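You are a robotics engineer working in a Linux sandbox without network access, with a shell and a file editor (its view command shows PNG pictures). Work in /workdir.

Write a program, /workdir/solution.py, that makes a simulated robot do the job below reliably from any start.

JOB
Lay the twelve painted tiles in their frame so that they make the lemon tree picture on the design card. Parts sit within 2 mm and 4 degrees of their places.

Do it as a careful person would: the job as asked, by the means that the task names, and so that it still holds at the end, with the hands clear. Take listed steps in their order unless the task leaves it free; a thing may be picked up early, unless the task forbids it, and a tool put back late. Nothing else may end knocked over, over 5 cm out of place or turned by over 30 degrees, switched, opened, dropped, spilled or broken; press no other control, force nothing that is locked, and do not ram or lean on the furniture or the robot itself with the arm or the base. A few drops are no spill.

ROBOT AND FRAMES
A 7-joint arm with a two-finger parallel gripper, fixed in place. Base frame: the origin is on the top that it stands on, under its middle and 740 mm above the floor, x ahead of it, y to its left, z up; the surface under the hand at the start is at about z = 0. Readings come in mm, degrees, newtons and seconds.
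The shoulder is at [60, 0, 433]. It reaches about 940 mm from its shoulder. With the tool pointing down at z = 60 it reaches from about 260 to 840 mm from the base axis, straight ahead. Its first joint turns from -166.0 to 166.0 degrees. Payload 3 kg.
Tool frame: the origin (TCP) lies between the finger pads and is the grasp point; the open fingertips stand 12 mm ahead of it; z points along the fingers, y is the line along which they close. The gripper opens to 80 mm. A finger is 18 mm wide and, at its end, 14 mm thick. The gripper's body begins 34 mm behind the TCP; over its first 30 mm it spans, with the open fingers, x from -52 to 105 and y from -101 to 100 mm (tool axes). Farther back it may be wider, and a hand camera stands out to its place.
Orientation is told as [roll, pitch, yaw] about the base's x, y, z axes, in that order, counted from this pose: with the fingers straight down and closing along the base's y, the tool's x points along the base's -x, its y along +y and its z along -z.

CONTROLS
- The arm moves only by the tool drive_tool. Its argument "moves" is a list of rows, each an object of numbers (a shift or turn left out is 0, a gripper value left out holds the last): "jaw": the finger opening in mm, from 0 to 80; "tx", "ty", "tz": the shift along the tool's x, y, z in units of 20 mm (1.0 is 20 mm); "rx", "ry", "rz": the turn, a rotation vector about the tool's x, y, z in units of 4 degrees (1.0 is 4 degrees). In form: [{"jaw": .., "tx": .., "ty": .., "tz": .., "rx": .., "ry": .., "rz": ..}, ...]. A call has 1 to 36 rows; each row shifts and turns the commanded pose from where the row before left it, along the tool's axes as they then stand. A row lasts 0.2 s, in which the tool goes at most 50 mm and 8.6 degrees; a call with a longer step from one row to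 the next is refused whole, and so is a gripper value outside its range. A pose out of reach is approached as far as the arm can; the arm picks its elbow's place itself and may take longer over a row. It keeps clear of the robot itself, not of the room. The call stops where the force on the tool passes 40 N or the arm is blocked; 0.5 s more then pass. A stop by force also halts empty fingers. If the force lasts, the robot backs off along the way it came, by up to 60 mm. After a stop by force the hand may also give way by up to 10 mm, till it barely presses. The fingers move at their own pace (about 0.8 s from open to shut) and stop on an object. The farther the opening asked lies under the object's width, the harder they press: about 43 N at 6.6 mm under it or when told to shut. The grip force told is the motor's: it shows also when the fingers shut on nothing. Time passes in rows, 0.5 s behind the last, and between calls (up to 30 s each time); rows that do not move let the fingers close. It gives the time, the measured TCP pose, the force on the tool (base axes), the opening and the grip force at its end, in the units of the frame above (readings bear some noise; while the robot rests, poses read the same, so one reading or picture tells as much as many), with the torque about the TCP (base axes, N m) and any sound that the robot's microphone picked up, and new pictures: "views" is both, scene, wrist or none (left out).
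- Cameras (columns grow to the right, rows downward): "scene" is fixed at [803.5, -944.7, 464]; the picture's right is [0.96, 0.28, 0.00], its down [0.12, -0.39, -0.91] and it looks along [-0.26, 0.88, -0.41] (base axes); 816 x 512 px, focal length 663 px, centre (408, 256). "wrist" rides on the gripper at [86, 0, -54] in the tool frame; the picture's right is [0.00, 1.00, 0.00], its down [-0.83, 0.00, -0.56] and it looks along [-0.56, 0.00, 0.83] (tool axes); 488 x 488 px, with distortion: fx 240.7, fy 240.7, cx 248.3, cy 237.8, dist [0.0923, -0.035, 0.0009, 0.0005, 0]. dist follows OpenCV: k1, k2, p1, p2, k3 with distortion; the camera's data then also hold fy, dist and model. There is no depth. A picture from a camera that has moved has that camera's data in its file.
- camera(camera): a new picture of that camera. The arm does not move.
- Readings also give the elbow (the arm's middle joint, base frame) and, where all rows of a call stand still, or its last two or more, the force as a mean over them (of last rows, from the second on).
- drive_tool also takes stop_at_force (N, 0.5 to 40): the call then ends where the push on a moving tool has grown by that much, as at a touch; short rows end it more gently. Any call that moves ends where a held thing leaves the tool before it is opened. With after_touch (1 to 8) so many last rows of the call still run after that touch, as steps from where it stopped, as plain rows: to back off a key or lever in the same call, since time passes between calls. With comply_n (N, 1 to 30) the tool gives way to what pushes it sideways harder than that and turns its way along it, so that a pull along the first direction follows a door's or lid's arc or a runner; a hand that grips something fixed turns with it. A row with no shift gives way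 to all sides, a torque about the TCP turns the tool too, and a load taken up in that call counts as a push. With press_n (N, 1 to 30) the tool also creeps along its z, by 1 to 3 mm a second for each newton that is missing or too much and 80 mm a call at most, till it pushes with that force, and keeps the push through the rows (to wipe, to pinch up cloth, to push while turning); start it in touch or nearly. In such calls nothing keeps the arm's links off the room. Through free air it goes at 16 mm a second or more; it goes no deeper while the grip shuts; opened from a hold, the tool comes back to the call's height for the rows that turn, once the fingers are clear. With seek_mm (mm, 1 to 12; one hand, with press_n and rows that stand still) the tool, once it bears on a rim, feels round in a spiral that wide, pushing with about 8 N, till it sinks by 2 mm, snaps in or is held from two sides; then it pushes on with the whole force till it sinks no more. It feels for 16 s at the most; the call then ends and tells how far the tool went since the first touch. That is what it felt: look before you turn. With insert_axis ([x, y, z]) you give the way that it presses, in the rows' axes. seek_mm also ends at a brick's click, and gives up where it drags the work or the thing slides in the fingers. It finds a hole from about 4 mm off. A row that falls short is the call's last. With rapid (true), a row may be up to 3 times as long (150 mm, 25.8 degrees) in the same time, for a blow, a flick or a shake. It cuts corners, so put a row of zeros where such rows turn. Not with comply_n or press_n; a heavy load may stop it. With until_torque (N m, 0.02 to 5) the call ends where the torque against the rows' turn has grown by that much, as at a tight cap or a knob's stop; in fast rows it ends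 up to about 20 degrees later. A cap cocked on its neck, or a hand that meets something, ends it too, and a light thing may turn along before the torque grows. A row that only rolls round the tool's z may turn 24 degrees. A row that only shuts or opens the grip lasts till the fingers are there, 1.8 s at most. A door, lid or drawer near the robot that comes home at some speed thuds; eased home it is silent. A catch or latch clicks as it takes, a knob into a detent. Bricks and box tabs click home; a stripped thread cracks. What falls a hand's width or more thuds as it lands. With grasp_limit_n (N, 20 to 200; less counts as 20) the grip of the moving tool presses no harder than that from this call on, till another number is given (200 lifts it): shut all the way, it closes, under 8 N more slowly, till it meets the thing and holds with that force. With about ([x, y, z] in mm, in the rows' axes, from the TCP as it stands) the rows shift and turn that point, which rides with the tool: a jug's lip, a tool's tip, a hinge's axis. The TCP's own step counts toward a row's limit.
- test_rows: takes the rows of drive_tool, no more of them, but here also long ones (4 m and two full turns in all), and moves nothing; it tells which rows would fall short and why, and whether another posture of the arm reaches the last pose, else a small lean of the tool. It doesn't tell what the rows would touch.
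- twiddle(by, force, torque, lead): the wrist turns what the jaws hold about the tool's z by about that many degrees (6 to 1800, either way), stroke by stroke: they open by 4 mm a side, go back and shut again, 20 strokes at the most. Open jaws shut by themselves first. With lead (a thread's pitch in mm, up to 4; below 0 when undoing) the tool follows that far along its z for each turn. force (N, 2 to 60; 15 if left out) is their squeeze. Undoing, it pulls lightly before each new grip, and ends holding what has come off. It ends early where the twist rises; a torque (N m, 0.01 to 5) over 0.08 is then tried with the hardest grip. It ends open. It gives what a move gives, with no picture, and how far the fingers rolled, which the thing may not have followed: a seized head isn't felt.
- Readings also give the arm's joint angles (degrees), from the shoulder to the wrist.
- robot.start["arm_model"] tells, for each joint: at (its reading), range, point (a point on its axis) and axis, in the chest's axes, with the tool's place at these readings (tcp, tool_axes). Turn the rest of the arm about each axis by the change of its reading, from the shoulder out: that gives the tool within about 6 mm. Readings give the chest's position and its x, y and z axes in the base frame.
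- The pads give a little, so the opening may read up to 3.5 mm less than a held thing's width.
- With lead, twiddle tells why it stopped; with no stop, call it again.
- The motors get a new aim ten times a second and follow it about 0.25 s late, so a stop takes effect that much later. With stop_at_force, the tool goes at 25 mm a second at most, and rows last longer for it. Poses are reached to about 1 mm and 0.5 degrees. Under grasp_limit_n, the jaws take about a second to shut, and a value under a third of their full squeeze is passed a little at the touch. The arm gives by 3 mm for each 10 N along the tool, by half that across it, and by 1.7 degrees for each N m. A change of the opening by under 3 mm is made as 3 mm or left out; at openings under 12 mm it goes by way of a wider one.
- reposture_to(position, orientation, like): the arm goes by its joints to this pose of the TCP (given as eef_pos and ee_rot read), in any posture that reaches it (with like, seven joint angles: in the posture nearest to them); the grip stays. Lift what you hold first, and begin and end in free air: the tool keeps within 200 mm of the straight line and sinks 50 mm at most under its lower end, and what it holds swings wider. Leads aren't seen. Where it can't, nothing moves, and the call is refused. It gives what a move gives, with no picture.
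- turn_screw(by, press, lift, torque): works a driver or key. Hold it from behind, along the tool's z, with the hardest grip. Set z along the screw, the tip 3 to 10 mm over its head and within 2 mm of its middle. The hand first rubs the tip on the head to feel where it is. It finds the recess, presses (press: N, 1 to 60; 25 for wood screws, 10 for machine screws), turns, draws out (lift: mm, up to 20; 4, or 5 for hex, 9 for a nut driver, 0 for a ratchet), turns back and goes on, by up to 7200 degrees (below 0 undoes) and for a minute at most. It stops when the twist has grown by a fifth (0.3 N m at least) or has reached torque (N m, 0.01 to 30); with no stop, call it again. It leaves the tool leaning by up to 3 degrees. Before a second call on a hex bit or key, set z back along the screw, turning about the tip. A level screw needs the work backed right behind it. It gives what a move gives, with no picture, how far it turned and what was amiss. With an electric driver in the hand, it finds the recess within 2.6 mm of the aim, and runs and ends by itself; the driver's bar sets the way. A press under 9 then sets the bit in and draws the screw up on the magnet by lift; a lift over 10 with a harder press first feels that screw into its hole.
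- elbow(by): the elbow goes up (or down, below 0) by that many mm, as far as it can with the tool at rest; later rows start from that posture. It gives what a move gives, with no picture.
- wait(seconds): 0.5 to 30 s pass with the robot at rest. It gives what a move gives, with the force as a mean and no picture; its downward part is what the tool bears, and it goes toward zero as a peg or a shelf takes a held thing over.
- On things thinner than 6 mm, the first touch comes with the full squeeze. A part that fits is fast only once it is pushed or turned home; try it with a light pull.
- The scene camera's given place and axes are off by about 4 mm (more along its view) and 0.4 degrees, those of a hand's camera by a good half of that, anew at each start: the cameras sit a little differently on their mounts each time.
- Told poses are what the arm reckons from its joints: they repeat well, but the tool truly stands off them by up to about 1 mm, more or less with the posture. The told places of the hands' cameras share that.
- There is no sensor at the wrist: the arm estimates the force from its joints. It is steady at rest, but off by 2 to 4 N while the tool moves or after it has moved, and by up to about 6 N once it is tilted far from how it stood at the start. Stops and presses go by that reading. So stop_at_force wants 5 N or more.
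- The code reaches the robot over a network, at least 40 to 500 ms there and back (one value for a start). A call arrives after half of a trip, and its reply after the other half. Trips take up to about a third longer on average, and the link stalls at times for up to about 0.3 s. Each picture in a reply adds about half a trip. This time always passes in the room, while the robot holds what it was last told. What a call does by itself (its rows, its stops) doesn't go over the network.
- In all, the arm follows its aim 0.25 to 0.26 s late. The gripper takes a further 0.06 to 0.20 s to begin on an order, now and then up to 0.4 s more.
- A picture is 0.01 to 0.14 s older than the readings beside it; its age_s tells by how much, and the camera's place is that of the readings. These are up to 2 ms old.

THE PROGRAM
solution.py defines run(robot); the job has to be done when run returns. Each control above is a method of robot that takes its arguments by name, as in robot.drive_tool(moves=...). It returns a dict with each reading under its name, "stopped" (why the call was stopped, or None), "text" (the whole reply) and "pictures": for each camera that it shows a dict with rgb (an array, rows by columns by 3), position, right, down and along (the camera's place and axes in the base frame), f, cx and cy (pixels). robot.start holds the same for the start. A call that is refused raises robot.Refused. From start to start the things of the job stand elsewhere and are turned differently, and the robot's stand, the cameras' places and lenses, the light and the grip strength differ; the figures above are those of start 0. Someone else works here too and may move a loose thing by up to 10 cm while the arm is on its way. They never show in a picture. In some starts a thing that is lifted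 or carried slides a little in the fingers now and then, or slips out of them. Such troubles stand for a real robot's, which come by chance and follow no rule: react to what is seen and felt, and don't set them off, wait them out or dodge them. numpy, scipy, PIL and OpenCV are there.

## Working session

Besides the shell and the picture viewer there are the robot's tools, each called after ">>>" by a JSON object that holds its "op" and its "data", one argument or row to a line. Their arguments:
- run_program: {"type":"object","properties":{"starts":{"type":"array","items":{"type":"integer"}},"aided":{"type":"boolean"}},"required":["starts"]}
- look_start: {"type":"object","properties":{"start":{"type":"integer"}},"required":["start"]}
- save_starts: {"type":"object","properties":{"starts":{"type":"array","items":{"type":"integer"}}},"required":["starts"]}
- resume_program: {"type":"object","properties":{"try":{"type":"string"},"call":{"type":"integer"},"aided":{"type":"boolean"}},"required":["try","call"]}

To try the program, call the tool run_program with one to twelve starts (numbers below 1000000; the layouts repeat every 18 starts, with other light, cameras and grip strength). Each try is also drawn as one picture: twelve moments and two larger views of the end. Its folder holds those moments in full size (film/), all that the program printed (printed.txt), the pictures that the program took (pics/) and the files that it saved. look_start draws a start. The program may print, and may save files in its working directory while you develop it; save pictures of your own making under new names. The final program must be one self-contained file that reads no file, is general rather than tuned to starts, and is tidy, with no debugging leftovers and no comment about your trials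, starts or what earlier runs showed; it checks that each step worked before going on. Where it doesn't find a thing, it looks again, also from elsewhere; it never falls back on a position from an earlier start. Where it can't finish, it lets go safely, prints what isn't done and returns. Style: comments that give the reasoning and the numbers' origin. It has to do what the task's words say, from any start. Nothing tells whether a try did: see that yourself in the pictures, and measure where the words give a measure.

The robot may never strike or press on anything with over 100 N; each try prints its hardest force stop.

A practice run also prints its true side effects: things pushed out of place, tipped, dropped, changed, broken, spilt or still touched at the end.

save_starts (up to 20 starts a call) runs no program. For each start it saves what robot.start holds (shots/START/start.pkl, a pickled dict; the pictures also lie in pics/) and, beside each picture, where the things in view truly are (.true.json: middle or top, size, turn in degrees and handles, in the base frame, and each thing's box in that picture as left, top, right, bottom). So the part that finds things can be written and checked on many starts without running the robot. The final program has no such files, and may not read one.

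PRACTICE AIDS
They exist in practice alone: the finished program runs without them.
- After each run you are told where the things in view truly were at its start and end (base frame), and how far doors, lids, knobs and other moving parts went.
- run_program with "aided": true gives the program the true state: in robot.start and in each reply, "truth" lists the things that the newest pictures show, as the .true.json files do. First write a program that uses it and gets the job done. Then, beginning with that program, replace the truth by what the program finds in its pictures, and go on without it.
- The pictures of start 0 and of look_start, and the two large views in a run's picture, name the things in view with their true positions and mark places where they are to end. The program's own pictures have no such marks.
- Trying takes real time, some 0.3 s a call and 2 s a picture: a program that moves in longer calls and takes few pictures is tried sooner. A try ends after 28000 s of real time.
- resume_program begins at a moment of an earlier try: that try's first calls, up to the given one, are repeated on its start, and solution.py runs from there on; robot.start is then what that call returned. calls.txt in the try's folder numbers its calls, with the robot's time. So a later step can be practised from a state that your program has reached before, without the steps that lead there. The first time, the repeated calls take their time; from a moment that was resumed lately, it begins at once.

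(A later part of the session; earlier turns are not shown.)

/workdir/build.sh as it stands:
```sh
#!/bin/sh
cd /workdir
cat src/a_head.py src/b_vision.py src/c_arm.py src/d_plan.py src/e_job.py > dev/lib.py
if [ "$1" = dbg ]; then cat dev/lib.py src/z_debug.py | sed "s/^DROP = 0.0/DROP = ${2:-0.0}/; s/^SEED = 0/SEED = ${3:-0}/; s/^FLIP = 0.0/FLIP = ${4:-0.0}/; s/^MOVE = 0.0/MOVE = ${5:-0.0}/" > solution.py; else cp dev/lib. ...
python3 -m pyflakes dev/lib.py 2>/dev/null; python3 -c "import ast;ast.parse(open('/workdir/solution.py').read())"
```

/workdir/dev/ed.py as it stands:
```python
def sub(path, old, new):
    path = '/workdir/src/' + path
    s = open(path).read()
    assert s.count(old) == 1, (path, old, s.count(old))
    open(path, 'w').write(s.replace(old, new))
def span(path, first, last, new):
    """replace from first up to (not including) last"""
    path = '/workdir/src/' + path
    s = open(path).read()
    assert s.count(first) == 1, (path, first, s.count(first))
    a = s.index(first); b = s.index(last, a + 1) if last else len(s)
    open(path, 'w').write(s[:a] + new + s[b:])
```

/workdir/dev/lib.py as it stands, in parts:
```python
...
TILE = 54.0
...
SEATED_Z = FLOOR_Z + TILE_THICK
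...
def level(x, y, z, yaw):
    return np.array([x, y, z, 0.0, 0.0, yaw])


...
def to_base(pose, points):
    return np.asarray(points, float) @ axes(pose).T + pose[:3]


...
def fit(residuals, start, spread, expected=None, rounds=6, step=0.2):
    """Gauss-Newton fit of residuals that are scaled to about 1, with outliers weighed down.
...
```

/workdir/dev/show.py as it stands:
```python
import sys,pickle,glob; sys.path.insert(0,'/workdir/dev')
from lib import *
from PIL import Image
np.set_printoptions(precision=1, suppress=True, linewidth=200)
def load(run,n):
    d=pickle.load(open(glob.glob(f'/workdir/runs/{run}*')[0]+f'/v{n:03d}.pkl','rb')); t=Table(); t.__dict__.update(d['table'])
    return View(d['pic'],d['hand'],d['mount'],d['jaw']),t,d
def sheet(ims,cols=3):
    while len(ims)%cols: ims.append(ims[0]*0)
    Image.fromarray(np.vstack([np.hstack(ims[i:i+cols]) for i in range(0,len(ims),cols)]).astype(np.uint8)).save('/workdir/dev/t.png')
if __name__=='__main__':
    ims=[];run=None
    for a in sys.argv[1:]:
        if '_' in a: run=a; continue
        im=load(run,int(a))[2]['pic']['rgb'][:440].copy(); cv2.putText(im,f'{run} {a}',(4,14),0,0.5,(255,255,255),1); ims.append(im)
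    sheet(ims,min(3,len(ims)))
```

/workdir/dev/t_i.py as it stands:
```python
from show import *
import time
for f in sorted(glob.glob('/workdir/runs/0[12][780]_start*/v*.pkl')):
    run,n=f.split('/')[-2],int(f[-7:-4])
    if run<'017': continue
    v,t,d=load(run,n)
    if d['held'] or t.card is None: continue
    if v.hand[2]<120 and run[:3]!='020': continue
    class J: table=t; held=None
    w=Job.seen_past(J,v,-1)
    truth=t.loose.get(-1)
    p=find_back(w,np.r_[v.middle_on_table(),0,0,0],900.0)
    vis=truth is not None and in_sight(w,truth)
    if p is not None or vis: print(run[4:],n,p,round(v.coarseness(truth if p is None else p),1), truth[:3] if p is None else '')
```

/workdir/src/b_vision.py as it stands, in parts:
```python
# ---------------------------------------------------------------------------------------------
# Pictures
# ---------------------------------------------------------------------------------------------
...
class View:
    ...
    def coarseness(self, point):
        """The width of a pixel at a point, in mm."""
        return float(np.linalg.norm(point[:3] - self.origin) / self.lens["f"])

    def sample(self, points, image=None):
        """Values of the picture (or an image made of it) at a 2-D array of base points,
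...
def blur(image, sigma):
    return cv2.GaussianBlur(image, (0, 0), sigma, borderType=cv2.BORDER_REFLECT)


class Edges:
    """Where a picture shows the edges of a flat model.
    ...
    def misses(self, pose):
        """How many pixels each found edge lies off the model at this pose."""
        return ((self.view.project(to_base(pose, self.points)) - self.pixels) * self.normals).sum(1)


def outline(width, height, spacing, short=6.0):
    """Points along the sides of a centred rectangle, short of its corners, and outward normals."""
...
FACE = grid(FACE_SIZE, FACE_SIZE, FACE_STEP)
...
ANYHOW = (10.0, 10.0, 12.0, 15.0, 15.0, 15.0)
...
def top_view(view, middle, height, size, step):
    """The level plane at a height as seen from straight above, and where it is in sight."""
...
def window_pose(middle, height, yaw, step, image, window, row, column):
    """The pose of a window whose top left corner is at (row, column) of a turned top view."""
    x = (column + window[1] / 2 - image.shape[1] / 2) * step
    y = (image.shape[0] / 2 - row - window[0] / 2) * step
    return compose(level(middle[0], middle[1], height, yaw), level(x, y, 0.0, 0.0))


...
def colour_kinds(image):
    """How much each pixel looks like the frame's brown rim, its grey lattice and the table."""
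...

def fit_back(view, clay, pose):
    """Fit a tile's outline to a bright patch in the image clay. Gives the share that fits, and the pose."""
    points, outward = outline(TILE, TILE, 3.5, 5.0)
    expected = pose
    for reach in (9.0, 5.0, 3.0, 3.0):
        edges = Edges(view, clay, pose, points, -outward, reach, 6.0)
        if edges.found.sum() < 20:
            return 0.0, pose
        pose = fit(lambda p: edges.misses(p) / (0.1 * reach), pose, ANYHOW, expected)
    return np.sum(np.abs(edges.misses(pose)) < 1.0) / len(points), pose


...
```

```bash
cd /workdir; sed -n 300,540p src/e_job.py; cat src/z_debug.py
```

```text
            raise Trouble(f"{named(cell)} is not where it was")
        if cell in table.laid:
            return False
        change, goal = relative(before, table.loose[cell]), unwound(compose(table.loose[cell], grip))
        if apart(goal, arm.pose) > 15.0 or abs(goal[5] - arm.pose[5]) > 15.0 or abs(change[2]) > 4.0 \
                or slope(change) > 4.0 or not table.can_come_down(cell, goal):
            return False
        if not arm.move([raised(goal, TILE_THICK + 7.0)], 15.0) or arm.feel(goal, 1.0) and arm.pose[2] > goal[2] + 1.0:
            raise Trouble(f"the fingers met something beside {named(cell)}")
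        arm.set_jaw(0.0)
        if abs(arm.jaw - (TILE - 1.0)) > 2.5:   # the pads give by 1 mm
            raise Trouble(f"the grip on {named(cell)} failed")
        self.held = cell, relative(raised(goal, arm.pose[2] - goal[2]), table.loose.pop(cell))
        if not arm.move([raised(goal, HOVER)], 15.0):
            raise Trouble(f"{named(cell)} did not come up")
        return True

    def let_go(self):
        """Open the fingers just enough, so that they push nothing aside, and draw up."""
        self.arm.set_jaw(TILE + 6.0)
        self.held = None
        self.arm.move([raised(self.arm.aim, HOVER)], 12.0)

    def put_in(self, cell, grip):
        """Carry the held tile to its pocket, let it in, and see whether it lies there."""
        arm, table = self.arm, self.table
        for tries in range(5):
            hover = table.hover(cell, grip)
            if hover is None or not self.go(hover):
                raise Trouble(f"the pocket of {named(cell)} is out of reach")
            view = arm.look()
            tile = measure_tile(view, table.faces[cell], [compose(view.hand, self.held[1])], ANYHOW)
            if tile is None:
                raise Trouble(f"{named(cell)} is not in the fingers as it should be")
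            held = relative(view.hand, tile)
            # Unless it has slipped, the height at which it was taken tells best where its underside is.
            if slope(held) < 2.0 and abs(held[2] - self.held[1][2]) < 2.0:
                held[2:5] = self.held[1][2], 0.0, 0.0
            self.held = cell, held
            if slope(held) > 5.0:
                raise Trouble(f"{named(cell)} has tipped in the fingers")
            before = table.frame
            if not self.find_frame(self.seen_past(view)) \
                    and not (self.go(raised(hover, 90.0)) and self.find_frame(self.seen_past(arm.look()))):
                raise Trouble("the frame is not where it was")
            if apart(before, table.frame) > 10.0 or abs(before[5] - table.frame[5]) > 4.0:
                continue
            seat = table.seat(cell)
            goal = unwound(compose(level(*seat[:2], SEATED_Z, seat[5]), inverse(held)))
            if not arm.move([raised(goal, SAFE_Z - FLOOR_Z)], 15.0):
                raise Trouble("a move was stopped")
            arm.feel(raised(goal, -2.0), 9.0, 1.5)
            # Its underside has to be under the ribs' tops, which the arm tells to about 1 mm. If it
            # stops about there again, it is let go: the pocket's bevel leads it in, or a nudge will.
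            if FLOOR_Z + arm.pose[2] - goal[2] < RIB_Z - 0.3 + tries:
                break
            arm.move([raised(arm.aim, 20.0)], 10.0)
        else:
            raise Trouble(f"{named(cell)} does not go into its pocket")
        self.let_go()
        if self.locate(arm.look(), cell, seat) is None:
            raise Trouble(f"{named(cell)} is not in its pocket")

    def put_down(self, goal):
        """Let the held tile down till it touches, about at the pose goal. False if that is out of reach."""
        cell, held = self.held
        if not self.go(raised(goal, HOVER), then=[goal]):
            return False
        if not self.arm.move([raised(goal, SAFE_Z)], 15.0):
            raise Trouble("a move was stopped")
        self.arm.feel(raised(goal, -4.0), 12.0)
        self.table.loose[cell] = level(*to_base(goal, tile_hull(held)).mean(0)[:2], TILE_THICK, goal[5] + held[5])
        self.let_go()
        return True

    def slide(self, cell, touch, shift):
        """From over a tile: press on it with the shut fingers and draw it along."""
        arm, table = self.arm, self.table
        tile = table.loose[cell]
        play = 3.5 + 14.0 * np.tan(np.radians(slope(tile)))     # on a slope, the tips' edge touches first
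        if not arm.feel(raised(touch, -6.0), 6.0 + play) or abs(arm.pose[2] - touch[2]) > play:
            raise Trouble(f"the fingers did not come down on {named(cell)}")
        arm.wipe(shift)
        table.loose[cell] = shifted(tile, (arm.pose - touch)[:3] * (1, 1, 0))

    # Choosing what to do

    def lay_one(self):
        """Lay that tile which is quickest and safest to lay. False if none can be."""
        table = self.table
        plans = []
        for cell in set(table.loose) - {FACE_DOWN, *table.astray()}:
            for grip in table.ways_to_lay(cell, table.loose[cell]):
                pick, tried = unwound(compose(table.loose[cell], grip)), self.attempts[cell, grip[5]]
                cost = effort(self.arm.aim, pick) + effort(pick, table.hover(cell, grip))
                # A deeper grip is worth a detour, and so is one that has not failed before.
                if tried < PATIENCE:
                    plans.append((cost + 80.0 * grip[2] + 150.0 * tried, cell, grip, pick))
        for _, cell, grip, pick in sorted(plans, key=lambda plan: plan[0]):
            if self.go(raised(pick, HOVER), OPEN_JAW, then=[pick]):
                self.attempts[cell, grip[5]] += 1
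                if self.take(cell, grip):
                    self.put_in(cell, grip)
                return True
        return False

    def nudge_one(self):
        """Draw a tile that has an edge on a rib into its pocket. False if there is none."""
        table = self.table
        for cell in set(table.astray()) - {FACE_DOWN}:
            tile, seat = table.loose[cell], table.seat(cell)
            if apart(tile, seat) > 20.0 or abs(wrap(tile[5] - seat[5])) > 10.0 or self.attempts[cell, "nudge"] > 2:
                continue
            # It leans into the pocket, so downhill is the way, and its face has moved that way already.
            lean = axes(tile)[:, 2] * (1, 1, 0)
            shift = (seat[:3] - tile[:3]) * (1, 1, 0) + TILE_THICK * lean + 1.5 * unit(lean + 1e-6)
            for touch in table.touches(cell, tile, shift):
                if self.go(raised(touch, HOVER), 0.0, then=[touch]):
                    self.attempts[cell, "nudge"] += 1
                    self.slide(cell, touch, shift)
                    self.inspect(cell, seat)
                    return True
        return False

    def slide_one(self, stages):
        """Draw a tile that cannot be taken where it lies to a better place. False if none can be."""
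        table = self.table
        for cell in sorted(table.loose, key=lambda cell: apart(table.loose[cell], table.frame)):
            if cell in table.astray() or self.attempts[cell, "slide"] >= PATIENCE:
                continue
            for touch, shift in itertools.islice(table.slides(cell, table.loose[cell], stages), 40):
                if self.go(raised(touch, HOVER), 0.0, then=[touch, shifted(touch, shift)]):
                    self.attempts[cell, "slide"] += 1
                    self.slide(cell, touch, shift)
                    return True
        return False

    def shift_one(self, cells):
        """Set a tile down elsewhere, if it cannot be laid from where it is. False if none can be."""
        table = self.table
        for cell in [cell for cell in cells if self.attempts[cell, "shift"] < PATIENCE]:
            for hold, spot in itertools.islice(table.stopovers(cell), 12):
                pick = compose(table.loose[cell], hold)
                if self.go(raised(pick, HOVER), OPEN_JAW, then=[pick]):
                    self.attempts[cell, "shift"] += 1
                    if self.take(cell, hold) and not self.put_down(setting_down(spot, self.held[1])):
                        raise Trouble(f"{named(cell)} could not be set down")
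                    return True
        return False

    def turn_one(self):
        """Turn over the tile that lies on its face. False if there is none or it cannot be."""
        table = self.table
        if FACE_DOWN not in set(table.loose) - set(table.astray()) or self.attempts[FACE_DOWN, "turn"] >= PATIENCE:
            return False
        tile = table.loose[FACE_DOWN]
        poses = table.turnover(tile)
        if poses is None or not self.go(raised(poses[0], HOVER), OPEN_JAW, then=[poses[0]]):
            return False
        self.attempts[FACE_DOWN, "turn"] += 1
        if self.take(FACE_DOWN, relative(tile, poses[0])):
            with contextlib.suppress(Trouble):  # if it slips out on the way down, it lands on its edge too
                self.put_down(poses[1])
            self.recover()
            if self.go(raised(poses[2], HOVER), 0.0):
                self.arm.move([*poses[2:], raised(poses[3], HOVER)], 8.0)
            self.take_stock(tile)
        return True

    def step(self):
        """Do the next thing that brings the picture on. False if there is nothing more to do."""
        self.straighten()
        # A fallen tile comes first, for it is in the way of the others.
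        return (self.nudge_one() or self.shift_one(self.table.astray()) or self.lay_one()
                or self.turn_one() or self.slide_one(1) or self.shift_one(list(self.table.loose)) or self.slide_one(2))

    def recover(self):
        """Leave the hand empty and clear of the table, whatever has happened."""
        arm, table = self.arm, self.table
        if self.held:
            arm.set_jaw(0.0)
        if arm.pose[2] < TIP + HOVER:
            arm.move([raised(arm.aim, TIP + HOVER + 5.0 - arm.pose[2])], 12.0)
        if not self.held:
            return
        cell, held = self.held
        tile = compose(arm.pose, held)
        if arm.jaw < TILE - 8.0:    # it has slipped out
            self.held = None
            self.inspect(cell, tile)
        elif not any(table.can_come_down(cell, goal, 3.0) and self.put_down(goal)
                     for goal in (setting_down(spot, held) for spot in table.free_spots(cell, tile))):
            arm.feel(raised(arm.aim, TIP - arm.pose[2]))    # there is no better place than under the hand
            self.let_go()

    def prepare(self):
        table = self.table
        if table.faces is None:
            self.read_card()
        if table.frame is None:
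            guess = spot_frame(self.seen_past(self.scene), SHOULDER + (300.0, 0.0, 0.0), 1800.0)[0]
            self.take_stock(guess)
        if not self.calibrated:
            self.calibrate()

    def work(self):
        """Lay tiles until a last look from above shows them all, or nothing more can be done."""
        table = self.table
        doubt = None    # where things may have changed since they were last seen
        for _ in range(40):
            try:
                self.recover()
                if doubt is not None and table.frame is not None:
                    self.watch_card()
                    self.take_stock(doubt)
                self.prepare()
                while self.step():
                    self.watch_card()
                self.take_stock(table.frame)
                if len(table.laid) == len(CELLS) or not self.step():
                    return
                doubt = table.frame
            except (Trouble, self.arm.robot.Refused) as trouble:
                print(f"Looking again: {trouble}.")
                doubt = self.arm.pose
        with contextlib.suppress(Trouble, self.arm.robot.Refused):
            self.recover()


def run(robot):
    job = Job(robot)
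    job.work()
    left = [cell + 1 for cell in CELLS if cell not in job.table.laid]
    print(f"Not done: tiles {left} (counted row by row) are not in their places." if left
          else "Done: all twelve tiles lie in the frame as on the card.")


import pickle, sys
np.set_printoptions(precision=1, suppress=True, linewidth=200)
DROP = 0.0
_log = open("log.txt", "w")
_print = print
def print(*a):
    _print(*a, file=_log, flush=True)
    if str(a[0]).startswith(("Looking", "Done", "Not done")) and "test" not in str(a[0]): _print(*a)
_state = dict(t=0.0, n=0)
_take = Arm.take
def _take2(self, reply):
    _take(self, reply); _state["t"] = reply["time"]; _state["reply"] = reply
    if reply.get("stopped") and "as much as was asked" not in reply["stopped"]: print("    STOP", reply["stopped"][:75], self.pose, reply["ft_force"])
Arm.take = _take2
_look = Arm.look
def _look2(self):
    v = _look(self); _state["n"] += 1
    pickle.dump(dict(pic=v.lens, hand=v.hand, mount=self.mount, jaw=self.jaw, table=_state["job"].table.__dict__, held=_state["job"].held), open(f"v{_state['n']:03d}.pkl", "wb"))
    print(f"    [{_state['t']:.0f}s] look {_state['n']} at", self.pose, "q", np.round(self.joints).astype(int))
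    return v
Arm.look = _look2
_drive = Arm.drive
def _drive2(self, poses, jaw=None, **o):
    r = _drive(self, poses, jaw, **o)
    if not r and not o and not _state["reply"]["stopped"]: print("    SHORT", poses[-1], self.pose, np.round(self.joints), _state["reply"]["text"][:300])
    return r
Arm.drive = _drive2
_cf = Arm.can_follow
def _cf2(self, w):
    r = _cf(self, w)
    if not r: print("    REFUSED", np.array(w)[-1])
    return r
Arm.can_follow = _cf2
def _wrap(cls, name, show=lambda s, a, r: ""):
    f = getattr(cls, name)
    def g(self, *a, **k):
        r = f(self, *a, **k); print(f"  [{_state['t']:.0f}s] {name}", [x for x in a if isinstance(x, int)], r, show(self, a, r)); return r
    setattr(cls, name, g)
def _off(s, c, p):
    o = relative(s.table.seat(c), p); o[5] = wrap(o[5]); return o
_wrap(Job, "read_card", lambda s, a, r: s.table.card)
_wrap(Job, "calibrate", lambda s, a, r: (np.round(s.arm.mount, 2).tolist(), s.table.frame))
_wrap(Arm, "wipe", lambda s, a, r: (a[0], s.pose, _state["reply"]["ft_force"]))
_wrap(Arm, "feel", lambda s, a, r: (sys._getframe(2).f_code.co_name, "off", s.pose - a[0], "held", _state["job"].held and _state["job"].held[1]))
_wrap(Arm, "unwind", lambda s, a, r: np.round(s.joints))
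_wrap(Job, "search_tiles", lambda s, a, r: s.table.missing())
_wrap(Job, "find_frame", lambda s, a, r: s.table.frame)
_wrap(Job, "locate", lambda s, a, r: ("SEAT", _off(s, a[1], r)) if a[1] in s.table.laid else "ASTRAY" if a[1] in s.table.astray() else "")
_wrap(Job, "inspect", lambda s, a, r: (len(s.table.laid), {c: _off(s, c, s.table.loose[c]) for c in s.table.astray()}))
_wrap(Job, "take", lambda s, a, r: (s.arm.jaw, a[1]))
_wrap(Job, "put_down", lambda s, a, r: a[0])
_init = Job.__init__
def _init2(self, robot):
    _state["job"] = self; _state["rng"] = np.random.default_rng(int(abs(robot.start["pictures"]["scene"]["position"][0]) * 100) + SEED); _init(self, robot)
Job.__init__ = _init2
SEED = 0
_put_in = Job.put_in
def _put_in2(self, cell, grip):
    rng = _state["rng"]
    if rng.random() < DROP:
        for _ in range(20):
            kind = rng.random()
            if kind < 0.3: spot = compose(self.table.seat(cell), level(*rng.uniform(-9, 9, 2), 0, rng.uniform(-4, 4))); up = 15.0
            else: spot = compose(self.table.frame, level(*rng.uniform(-1, 1, 2) * (150, 122), 0, rng.uniform(-180, 180) if kind < 0.7 else 90 * rng.integers(4) + rng.uniform(-8, 8))); up = 0.0
            hand = raised(setting_down(spot, self.held[1]), HOVER - up)
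            if self.go(hand):
                self.arm.set_jaw(62.0); print("  DROPPED", cell, relative(self.table.frame, spot)); raise Trouble("test drop")
    _put_in(self, cell, grip)
Job.put_in = _put_in2

FLIP = 0.0
MOVE = 0.0
_wrap(Job, "turn_one")
_fb = find_back
def find_back(view, near, size):
    if _state.get("fake") is not None: return measure_tile(view, _state["job"].table.faces[_state["fake"]], [near], ANYHOW)
    return _fb(view, near, size)
_ts = Job.take_stock
def _ts2(self, target):
    _state["fake"] = None; _ts(self, target)
Job.take_stock = _ts2
_step = Job.step
def _step2(self):
    rng, t = _state["rng"], self.table
    if FLIP and FACE_DOWN not in t.loose and not t.missing() and not t.astray() and rng.random() < FLIP:
        for cell in rng.permutation(list(t.loose)).tolist():
            t.loose[FACE_DOWN] = t.loose.pop(cell); _state["fake"] = cell
            if t.turnover(t.loose[FACE_DOWN]) is not None or next(t.stopovers(FACE_DOWN), None):
                print("  FLIPPING", cell)
                for _ in range(3):
                    if _state["fake"] is not None and not self.turn_one(): self.shift_one([FACE_DOWN])
                print("  FLIPPED", cell, t.loose.get(FACE_DOWN)); self.attempts[FACE_DOWN, "turn"] = self.attempts[FACE_DOWN, "shift"] = 0
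                if _state["fake"] is None:
                    if FACE_DOWN in t.loose and rng.random() < 0.6:
                        hold = level(0, 0, 5.0, 0); pick = compose(t.loose[FACE_DOWN], hold)
                        if self.go(raised(pick, HOVER), OPEN_JAW) and self.take(FACE_DOWN, hold):
                            for _ in range(20):
                                spot = compose(t.frame, level(*rng.uniform(-1, 1, 2) * (150, 122), 0, rng.uniform(-180, 180)))
                                if self.go(raised(setting_down(spot, self.held[1]), HOVER - 15)):
                                    self.arm.set_jaw(62.0); print("  DROPPED back", relative(t.frame, spot)); raise Trouble("test drop")
                    break
            _state["fake"] = None; t.loose[cell] = t.loose.pop(FACE_DOWN)
    if MOVE and rng.random() < MOVE:
        d = rng.uniform(15, 100) * heading(rng.uniform(0, 360))
        t.frame = t.frame + np.r_[d, 0, 0, rng.uniform(-25, 25)]; print("  MOVED frame belief", t.frame)
    return _step(self)
Job.step = _step2
```

```bash
cd /workdir/dev; cp t_i.out t_i_old.out 2>/dev/null; cat > e1.py <<'EOF'
from ed import *
span('b_vision.py', 'def fit_back(', '# ---------------------------------------------------------------------------------------------\n# The frame', '''def fit_back(view, alike, pose):
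    """Fit a tile's outline to a bright patch in the image alike. Gives the share that fits, and the pose."""
    size = TILE - 0.6 * view.coarseness(pose)   # the blurred edge is not of the patch's colour
    points, outward = outline(size, size, 3.5, 5.0)
    expected = pose
    for reach in (9.0, 5.0, 3.0, 3.0):
        edges = Edges(view, alike, pose, points, -outward, reach, 0.08)
        if edges.found.sum() < 20:
            return 0.0, pose
        pose = fit(lambda p: edges.misses(p) / (0.1 * reach), pose, ANYHOW, expected)
    return np.sum(np.abs(edges.misses(pose)) < 1.0) / len(points), pose


def find_back(view, near, size):
    """The pose of a tile that lies on its face, within a square of this size round near, or None.

    Its back is bare clay. That has the hue of the frame's rim, but is over twice as wide.
    """
    step = 3.0
    smooth = blur(view.rgb, 0.6)
    brown = colour_kinds(smooth)[..., 0]
    image, seen = top_view(view, near, SEATED_Z, size, step)
    depth = step * cv2.distanceTransform(np.uint8(seen & (colour_kinds(image)[..., 0] > 0.9)), cv2.DIST_L2, 3)
    count, patches = cv2.connectedComponents(np.uint8(depth > TILE / 3))
    for patch in range(1, count):
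        row, column = np.unravel_index((depth * (patches == patch)).argmax(), depth.shape)
        middle = window_pose(near, SEATED_Z, 0.0, step, image, (1, 1), row, column)
        # Its sides and the rim differ from the back in brightness, so the outline goes by the whole colour.
        clay = np.median(image[patches == patch], 0)
        alike = np.exp(-np.sum((smooth / (clay + 1.0) - 1.0) ** 2, -1) / 0.3 ** 2)
        share, pose = max((fit_back(view, alike, level(*middle[:3], near[5] + turn))
                           for turn in range(-36, 37, 18)), key=lambda found: found[0])
        if share > 0.65 and 0.0 < pose[2] < 2 * SEATED_Z and view.sample(to_base(pose, FACE), brown)[0].mean() > 0.9:
            return pose
    return None


''')
EOF
python3 e1.py; cd ..; ./build.sh dbg 0 0 0.25; cd dev; time python3 t_i.py > t_i.out; cat t_i.out
```

```text
start9 36 [ 122.1 -343.4   11.3   -0.7    1.3   -8.9] 0.8 
start9 37 [ 122.2 -343.2    9.    -1.6   -0.3   -9.1] 1.5 
start9 41 [ 124.1 -340.1    8.7   -0.5    0.8   -9. ] 1.8 
start9 59 [ 117.4 -340.7    8.6   -0.    -0.3   -9. ] 2.0 
start9 62 [ 122.1 -341.5    8.5   -0.4   -2.6   -9.5] 1.9 
start9 64 [ 120.7 -346.     8.9    0.6    0.3   -9.1] 2.0 
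start9 68 [ 123.5 -342.4    9.6   -0.3    1.    -9.1] 2.1 
start9 83 [ 123.9 -360.2    7.7    0.1    0.2    7.8] 1.9 
start9 87 [ 128.7 -361.8   11.5   -0.8    1.3    7.8] 1.5 
start9 88 [ 130.5 -364.6    7.1    0.7   -0.9    8. ] 1.7 
start9 100 [ 128.  -362.6   10.3    0.     3.2    7.6] 1.4 
start9 101 [ 132.6 -362.7    6.5    0.1    0.8    7.5] 1.8 
start9 106 [ 127.9 -365.3    9.     0.5    0.6    7.4] 2.4 
start9 109 [ 131.8 -362.1    7.9    0.     1.     7.2] 2.3 
start18 23 None 0.6 [ 499.7 -424.    12.7]
start18 24 None 0.6 [ 474.7 -380.6   12.7]
start18 25 [ 494.1 -392.3    8.6    0.1   -0.7  -34.1] 1.5 
start18 26 [ 493.8 -393.3   11.4    0.6   -0.4  -34.3] 0.9 
start18 27 [ 495.3 -394.2   12.1    0.6    0.6  -33.9] 0.6 
start18 28 [ 539.4 -314.    10.7   -0.4    0.8  -38.1] 0.9 
start18 29 [ 539.6 -315.     8.5   -0.5    0.6  -37.9] 1.6 
start18 30 [ 540.1 -313.4   10.4    0.2    0.5  -38. ] 0.9 
start18 31 None 0.9 [ 539.7 -313.2   12.7]
start18 36 [ 541.9 -314.4    5.3    0.8    0.6  -37.9] 1.6 
start18 37 [ 540.  -313.4   10.5    0.3    0.6  -37.9] 0.9 
start18 48 [ 505.9 -348.7   11.    -0.2    2.1  -38. ] 0.6 
start18 53 None 0.5 [535.3 152.8  12.7]
start18 54 None 0.6 [424.2 182.6  12.7]
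start18 55 [440.4 195.5   6.5  -1.   -1.2 -54.8] 1.5 
start18 56 [442.  195.6  10.3   1.5   0.2 -54.9] 0.9 
start18 60 [443.3 196.5  11.2  -4.4  -2.5 -55.1] 0.6 
start18 61 [443.7 195.1  12.1  -0.4   0.2 -55.1] 0.6 
start18 62 [444.  193.3   7.9  -0.4   0.4 -54.9] 1.6 
start18 63 [443.7 194.9   9.2   3.   -0.1 -54.6] 0.9 
start18 64 [443.  197.    9.8  -5.9  -3.1 -54.5] 0.6 
start18 65 [444.2 196.    7.   -0.1  -0.6 -54.7] 1.5 
start18 66 [443.2 196.3  11.2   2.3  -2.8 -55.6] 0.9 
start18 69 [442.1 196.8  10.2   0.3  -1.3 -55.2] 2.1 
start18 70 [442.7 196.3  11.5   2.   -1.5 -55.2] 0.9 
start18 73 [441.1 200.6   4.4  -0.2  -1.7 -55.2] 2.1 
start18 74 [443.  197.1   9.9  -0.6  -1.6 -55.2] 0.9 
start18 75 [443.2 196.8  10.5  -6.2  -3.  -55. ] 0.6 
start18 76 [443.7 195.9   7.3  -0.5  -2.2 -55.8] 1.5 
start18 77 [442.9 196.6  11.8   1.9  -2.8 -55.7] 0.8 
start18 80 [442.  196.8  10.2  -0.7  -1.3 -54.8] 2.1 
start18 81 [442.3 196.   11.6   1.2  -0.4 -55.1] 0.8 
start18 83 [442.2 198.7   7.8  -0.7  -2.  -54.8] 2.1 
start18 84 [443.2 197.1  10.   -0.1  -1.3 -55.2] 0.9 
start18 85 [443.1 196.4  10.1  -4.9  -0.3 -55.1] 0.6 
start18 86 [444.3 196.1   6.6  -0.1  -0.1 -54.9] 1.5 
start18 87 [443.1 196.6  10.6   2.3  -2.3 -55.5] 0.9 
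start18 90 [442.  197.1   8.9   0.1  -1.  -55.1] 2.1 
start18 91 [442.6 196.   11.9   0.7  -0.8 -55.1] 0.8 
start18 93 [442.3 199.4   6.   -0.6  -1.7 -55.1] 2.1 
start18 94 [442.9 197.   10.2  -0.6  -1.7 -55.1] 0.9 
start18 95 [443.  196.9  10.3  -5.6  -4.9 -54.8] 0.6 
start18 96 [444.8 196.1   5.3  -0.2  -0.7 -55.2] 1.5 
start18 97 [443.  196.3  11.6   1.6  -2.7 -55.7] 0.8 
start18 100 [442.2 196.4  11.6  -0.4  -2.  -55. ] 2.2 
start18 101 [443.  196.6  11.3   2.1  -2.5 -55.6] 0.8 
start18 103 [441.5 200.3   5.4   0.3  -1.4 -55.7] 2.1 
start18 104 [443.3 197.1   9.9  -0.4  -1.6 -54.9] 0.9 
start18 105 [442.9 196.9   9.8  -6.   -1.9 -55.1] 0.6 
start18 106 [445.  196.2   5.    0.2  -1.4 -55.4] 1.5 
start18 107 [443.  196.5  11.4   2.   -3.2 -55.7] 0.8 
start18 110 [442.1 197.3  10.4  -0.4  -1.2 -55. ] 2.1 
start18 111 [442.4 196.3  11.4   1.2  -1.1 -55.2] 0.8 
start18 114 [442.3 198.5   8.5  -0.2  -2.1 -55.4] 2.1 
start18 115 [443.1 197.   10.3  -1.   -1.7 -55.1] 0.9 
start18 116 [443.  196.8  10.4  -5.5  -1.7 -55. ] 0.6 
start18 117 [444.7 196.1   6.    0.2  -0.1 -55. ] 1.5 
start18 118 [443.3 196.5  10.7   2.5  -2.6 -55.5] 0.9 
start18 121 [441.9 196.6   9.8  -0.8  -1.6 -55.1] 2.1 
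start18 122 [442.2 196.1  11.7   1.4  -1.5 -55.2] 0.8 
start18 124 [441.7 199.2   6.5   0.6  -1.8 -55.7] 2.1 
start18 125 [442.9 197.1  10.3  -0.2  -1.7 -55.2] 0.9 
start18 126 [443.  196.6  10.4  -4.9  -1.9 -55. ] 0.6 
start18 127 [443.8 195.7   7.5  -0.5  -3.5 -55.9] 1.5 
start18 128 [443.1 196.4  11.5   1.7  -2.2 -55.6] 0.9 
start18 131 [442.8 196.3  12.   -0.6  -2.3 -54.8] 2.2 
start18 132 [442.8 196.6  11.4   1.8  -2.  -55.4] 0.9 
start18 134 [442.4 198.3   9.   -0.5  -2.1 -55.4] 2.1 
start18 135 [443.3 197.2   9.5  -0.1  -1.3 -55. ] 0.9 
start18 142 [428.1 182.9  11.4  -0.5  -0.2 -55.2] 0.9 
start18 148 [427.7 183.2   5.5  -0.4  -0.6 -55. ] 1.6 
start18 149 [426.3 182.7  10.3  -0.6  -2.8 -55.5] 0.9 
start18 150 [429.3 192.8   4.1  -0.4  -1.1 -55.7] 2.5 
start18 151 [425.3 182.6  10.9  -1.2  -2.2 -55. ] 0.8 
start18 155 [426.4 183.6   6.9  -1.1  -2.  -55. ] 1.6 
start18 156 [425.4 182.8  10.1   0.3  -2.  -55.2] 0.9 
start18 160 [426.8 181.2  12.6   0.7   0.9  34.6] 0.6 
start18 161 [427.3 178.8   6.4  -0.2  -0.1 -55.4] 1.6 
start18 162 [426.5 180.5   8.6   0.9  -0.5 -54.6] 0.9 
start18 163 [426.8 180.8  12.1  -0.5   0.1 -55.1] 0.6 
start18 164 [427.4 178.9   5.7  -0.7  -0.2 -54.7] 1.6 
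start18 165 [426.8 180.2   8.6   2.   -0.8 -54.6] 0.9 
start18 166 [426.6 180.7  11.7  -0.6  -0.  -55.3] 0.6 
start18 167 [427.4 180.3  11.9  -0.3  -0.2 -55.1] 0.6 
start18 168 [427.1 180.9  11.7  -0.5   0.  -54.6] 0.6 
start18 169 [426.7 180.   11.7  -0.7   0.2 -55. ] 0.6 
start18 170 [426.4 181.1  11.8  -0.9   0.  -55. ] 0.6 
start18 172 [427.2 186.2   3.3   0.3  -1.  -54.6] 1.7 
start18 173 [426.2 182.1   9.9   0.   -1.3 -54.4] 0.9 
start19 19 None 0.5 [ 710.6 -139.9   12.7]
start19 20 None 0.6 [ 537.4 -239.9   12.7]
start19 21 [ 553.8 -255.3   10.     1.1   -0.7  -41.8] 1.5 
start19 22 [ 554.3 -255.9   11.7   -1.3    0.4  -41.3] 0.8 
start19 23 [ 556.4 -257.5   12.    -0.1    1.1  -42.4] 0.5 
start19 24 [ 449.7 -299.2   32.9    4.9    2.1  -67.2] 0.7 
start19 25 [ 449.8 -300.1   31.7    0.2   -3.8   23.4] 0.5 
start19 26 [ 449.8 -299.7   30.     1.5    0.2  -67.2] 1.4 
start19 27 [ 449.7 -299.9   30.9    4.     0.   -66.5] 0.7 
start19 28 [ 450.  -300.2   31.6    0.    -4.    23.5] 0.5 
start19 29 [ 450.  -300.3   31.7    3.4   -0.   -66.5] 0.5 
start19 31 [ 449.8 -298.7   32.6    2.     0.3  -66.7] 1.5 
start19 32 [ 449.6 -299.8   31.5    0.6   -4.1   23.5] 0.7 
start19 33 [ 450.1 -300.3   31.7    3.9    0.1  -66.4] 0.5 
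start19 34 [ 450.  -300.2   31.8    4.6    0.3  -66.5] 0.5 
start19 35 [ 449.9 -299.9   29.5    1.5   -0.6  -67.1] 1.4 
start19 36 [ 449.7 -299.9   31.2    3.9    0.   -66.8] 0.7 
start19 37 [ 449.9 -300.3   31.7    3.7    0.   -66.4] 0.5 
start19 38 [ 450.3 -298.8   31.4    2.7   -1.6  -67.2] 0.5 
start19 47 None 1.3 [ 529.9 -300.1   12.7]
start19 50 None 0.8 [ 529.9 -300.1   12.7]
start19 53 None 1.0 [ 529.9 -300.1   12.7]
start19 56 [ 490.2 -307.5   29.     1.8    3.5  -17.1] 1.1 
start19 59 None 1.0 [ 529.9 -300.1   12.7]
start19 60 [ 529.7 -301.7   12.1   -0.     0.6  -21.8] 0.6 
real	0m44.860s
user	0m38.108s
sys	0m7.826s
```

```bash
cd /workdir; python3 dev/show.py 020_start18 31 020_start19 47 50 53 56 59
```

```text
(no output)
```

View /workdir/dev/t.png

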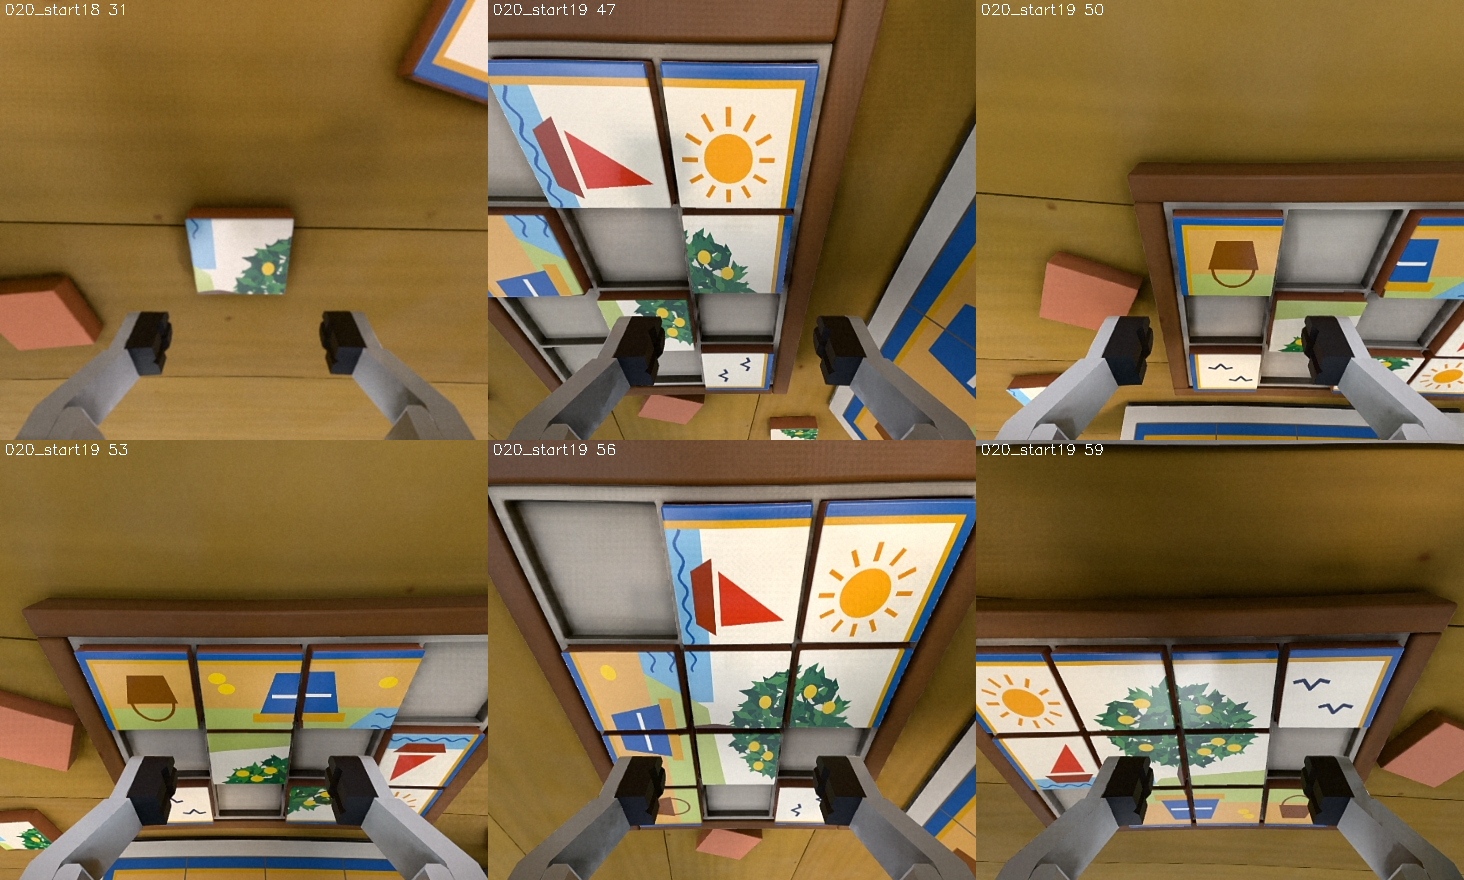

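>>> {"op": "run_program", "data": {
  "starts": [18,20,21]
}}

```text
start 18: the program ran to its end; ended at 887 s after 491 calls; force stops 1, the hardest at 49 N; side effects: none; picture: runs/021_start18/film.png
truly, at the start (base frame, mm): tile frame middle [534.0, -112.0, 10.0], turned 46.0 degrees; painted tile middle [809.0, -359.0, 6.0], turned 31.0 degrees; painted tile middle [260.0, -29.0, 6.0], turned -82.0 degrees; painted tile middle [839.0, -259.0, 6.0], turned 136.0 degrees; painted tile middle [536.0, 153.0, 6.0], turned -55.0 degrees; painted tile middle [584.0, -339.0, 6.0], turned 32.0 degrees; painted tile middle [671.0, -369.0, 6.0], turned -134.0 degrees; painted tile middle [339.0, -91.0, 6.0], turned 50.0 degrees; painted tile middle [291.0, 140.0, 6.0], turned 22.0 degrees; painted tile middle [739.0, -211.0, 7.0], turned 89.0 degrees; painted tile middle [386.0, 29.0, 7.0], turned -78.0 degrees; painted tile middle [500.0, -427.0, 7.0], turned -124.0 degrees; painted tile middle [412.0, 132.0, 7.0], turned 131.0 degrees; design card middle [763.0, 46.0, 133.0], turned -41.0 degrees
truly, at the end (base frame, mm): tile frame middle [534.0, -112.0, 10.0], turned 46.0 degrees; painted tile middle [432.0, -135.0, 18.0], turned 47.0 degrees; painted tile middle [473.0, -93.0, 18.0], turned 46.0 degrees; painted tile middle [512.0, -51.0, 18.0], turned 46.0 degrees; painted tile middle [553.0, -9.0, 18.0], turned 47.0 degrees; painted tile middle [474.0, -175.0, 18.0], turned 47.0 degrees; painted tile middle [514.0, -133.0, 18.0], turned 47.0 degrees; painted tile middle [554.0, -91.0, 18.0], turned 46.0 degrees; painted tile middle [594.0, -49.0, 18.0], turned 46.0 degrees; painted tile middle [516.0, -215.0, 19.0], turned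 46.0 degrees; painted tile middle [556.0, -173.0, 19.0], turned 46.0 degrees; painted tile middle [596.0, -131.0, 19.0], turned 47.0 degrees; painted tile middle [637.0, -89.0, 19.0], turned 46.0 degrees; design card middle [763.0, 46.0, 133.0], turned -41.0 degrees
Looking again: tile 7 is not where it was.
Looking again: tile 7 did not come up.
Looking again: a move was stopped.
Done: all twelve tiles lie in the frame as on the card.

start 20: the program ran to its end; ended at 2376 s after 7515 calls; force stops 1, the hardest at 40 N; side effects: none; picture: runs/021_start20/film.png
truly, at the start (base frame, mm): tile frame middle [446.0, 214.0, 10.0], turned 77.0 degrees; painted tile middle [725.0, 407.0, 6.0], turned 111.0 degrees; painted tile middle [37.0, 317.0, 6.0], turned 141.0 degrees; painted tile middle [728.0, -1.0, 6.0], turned 110.0 degrees; painted tile middle [245.0, 220.0, 6.0], turned 176.0 degrees; painted tile middle [692.0, 200.0, 6.0], turned 54.0 degrees; painted tile middle [693.0, 507.0, 6.0], turned -149.0 degrees; painted tile middle [254.0, 128.0, 6.0], turned 107.0 degrees; painted tile middle [210.0, 367.0, 6.0], turned 173.0 degrees; painted tile middle [679.0, 314.0, 7.0], turned -41.0 degrees; painted tile middle [169.0, 469.0, 7.0], turned -103.0 degrees; painted tile middle [693.0, 103.0, 7.0], turned 40.0 degrees; painted tile middle [142.0, 263.0, 7.0], turned 134.0 degrees; design card middle [419.0, 557.0, 133.0], turned -1.0 degrees
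truly, at the end (base frame, mm): tile frame middle [446.0, 214.0, 10.0], turned 77.0 degrees; painted tile middle [725.0, 407.0, 6.0], turned 111.0 degrees; painted tile middle [37.0, 317.0, 6.0], turned 141.0 degrees; painted tile middle [396.0, 254.0, 18.0], turned 77.0 degrees; painted tile middle [409.0, 311.0, 18.0], turned 77.0 degrees; painted tile middle [428.0, 128.0, 18.0], turned 77.0 degrees; painted tile middle [693.0, 507.0, 6.0], turned -149.0 degrees; painted tile middle [254.0, 128.0, 6.0], turned 107.0 degrees; painted tile middle [465.0, 298.0, 18.0], turned 77.0 degrees; painted tile middle [484.0, 116.0, 19.0], turned 77.0 degrees; painted tile middle [169.0, 469.0, 7.0], turned -103.0 degrees; painted tile middle [509.0, 229.0, 19.0], turned 77.0 degrees; painted tile middle [233.0, 301.0, 7.0], turned -46.0 degrees; design card middle [419.0, 557.0, 133.0], turned -1.0 degrees
Looking again: the frame was not found.
Looking again: the frame was not found.
Looking again: the frame was not found.
Looking again: the frame was not found.
Looking again: the frame was not found.
Looking again: the frame was not found.
Looking again: the frame was not found.
Looking again: the frame was not found.
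Looking again: the frame was not found.
Looking again: the frame was not found.
Looking again: the frame was not found.
Looking again: the frame was not found.
Looking again: the frame was not found.
Looking again: the frame was not found.
Looking again: the frame was not found.
Looking again: the frame was not found.
Looking again: the frame was not found.
Looking again: the frame was not found.
Looking again: the frame was not found.
Looking again: the frame was not found.
Looking again: the frame was not found.
Looking again: the frame was not found.
Looking again: the frame was not found.
Looking again: the frame was not found.
Looking again: the frame was not found.
Looking again: the frame was not found.
Looking again: the frame was not found.
Looking again: the frame was not found.
Looking again: the frame was not found.
Looking again: the frame was not found.
Looking again: the frame was not found.
Looking again: the frame was not found.
Looking again: the frame was not found.
Looking again: the frame was not found.
Looking again: the frame was not found.
Looking again: the frame was not found.
Looking again: the frame was not found.
Looking again: the frame was not found.
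Looking again: the frame was not found.
Looking again: the frame was not found.
Not done: tiles [1, 2, 6, 7, 10, 12] (counted row by row) are not in their places.

start 21: the program ran to its end; ended at 591 s after 314 calls; force stops 0; side effects: none; picture: runs/021_start21/film.png
truly, at the start (base frame, mm): tile frame middle [479.0, -51.0, 10.0], turned -53.0 degrees; painted tile middle [760.0, -192.0, 6.0], turned -56.0 degrees; painted tile middle [275.0, -144.0, 6.0], turned -52.0 degrees; painted tile middle [853.0, -222.0, 6.0], turned -134.0 degrees; painted tile middle [192.0, 2.0, 6.0], turned 13.0 degrees; painted tile middle [648.0, -370.0, 6.0], turned -150.0 degrees; painted tile middle [635.0, -226.0, 6.0], turned -163.0 degrees; painted tile middle [404.0, -265.0, 6.0], turned -52.0 degrees; painted tile middle [266.0, 280.0, 6.0], turned -130.0 degrees; painted tile middle [520.0, -440.0, 7.0], turned 35.0 degrees; painted tile middle [290.0, 154.0, 7.0], turned 109.0 degrees; painted tile middle [536.0, -279.0, 7.0], turned -87.0 degrees; painted tile middle [399.0, 197.0, 7.0], turned -99.0 degrees; design card middle [718.0, 92.0, 133.0], turned -50.0 degrees
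truly, at the end (base frame, mm): tile frame middle [480.0, -51.0, 10.0], turned -53.0 degrees; painted tile middle [474.0, 53.0, 18.0], turned -53.0 degrees; painted tile middle [509.0, 7.0, 18.0], turned -54.0 degrees; painted tile middle [543.0, -40.0, 18.0], turned -53.0 degrees; painted tile middle [578.0, -87.0, 18.0], turned -53.0 degrees; painted tile middle [428.0, 19.0, 18.0], turned -53.0 degrees; painted tile middle [462.0, -29.0, 18.0], turned -53.0 degrees; painted tile middle [497.0, -75.0, 18.0], turned -53.0 degrees; painted tile middle [532.0, -122.0, 18.0], turned -53.0 degrees; painted tile middle [381.0, -16.0, 19.0], turned -53.0 degrees; painted tile middle [415.0, -63.0, 19.0], turned -53.0 degrees; painted tile middle [450.0, -109.0, 19.0], turned -53.0 degrees; painted tile middle [484.0, -156.0, 19.0], turned -53.0 degrees; design card middle [718.0, 92.0, 133.0], turned -50.0 degrees
Looking again: tile 12 is not where it was.
Done: all twelve tiles lie in the frame as on the card.
```

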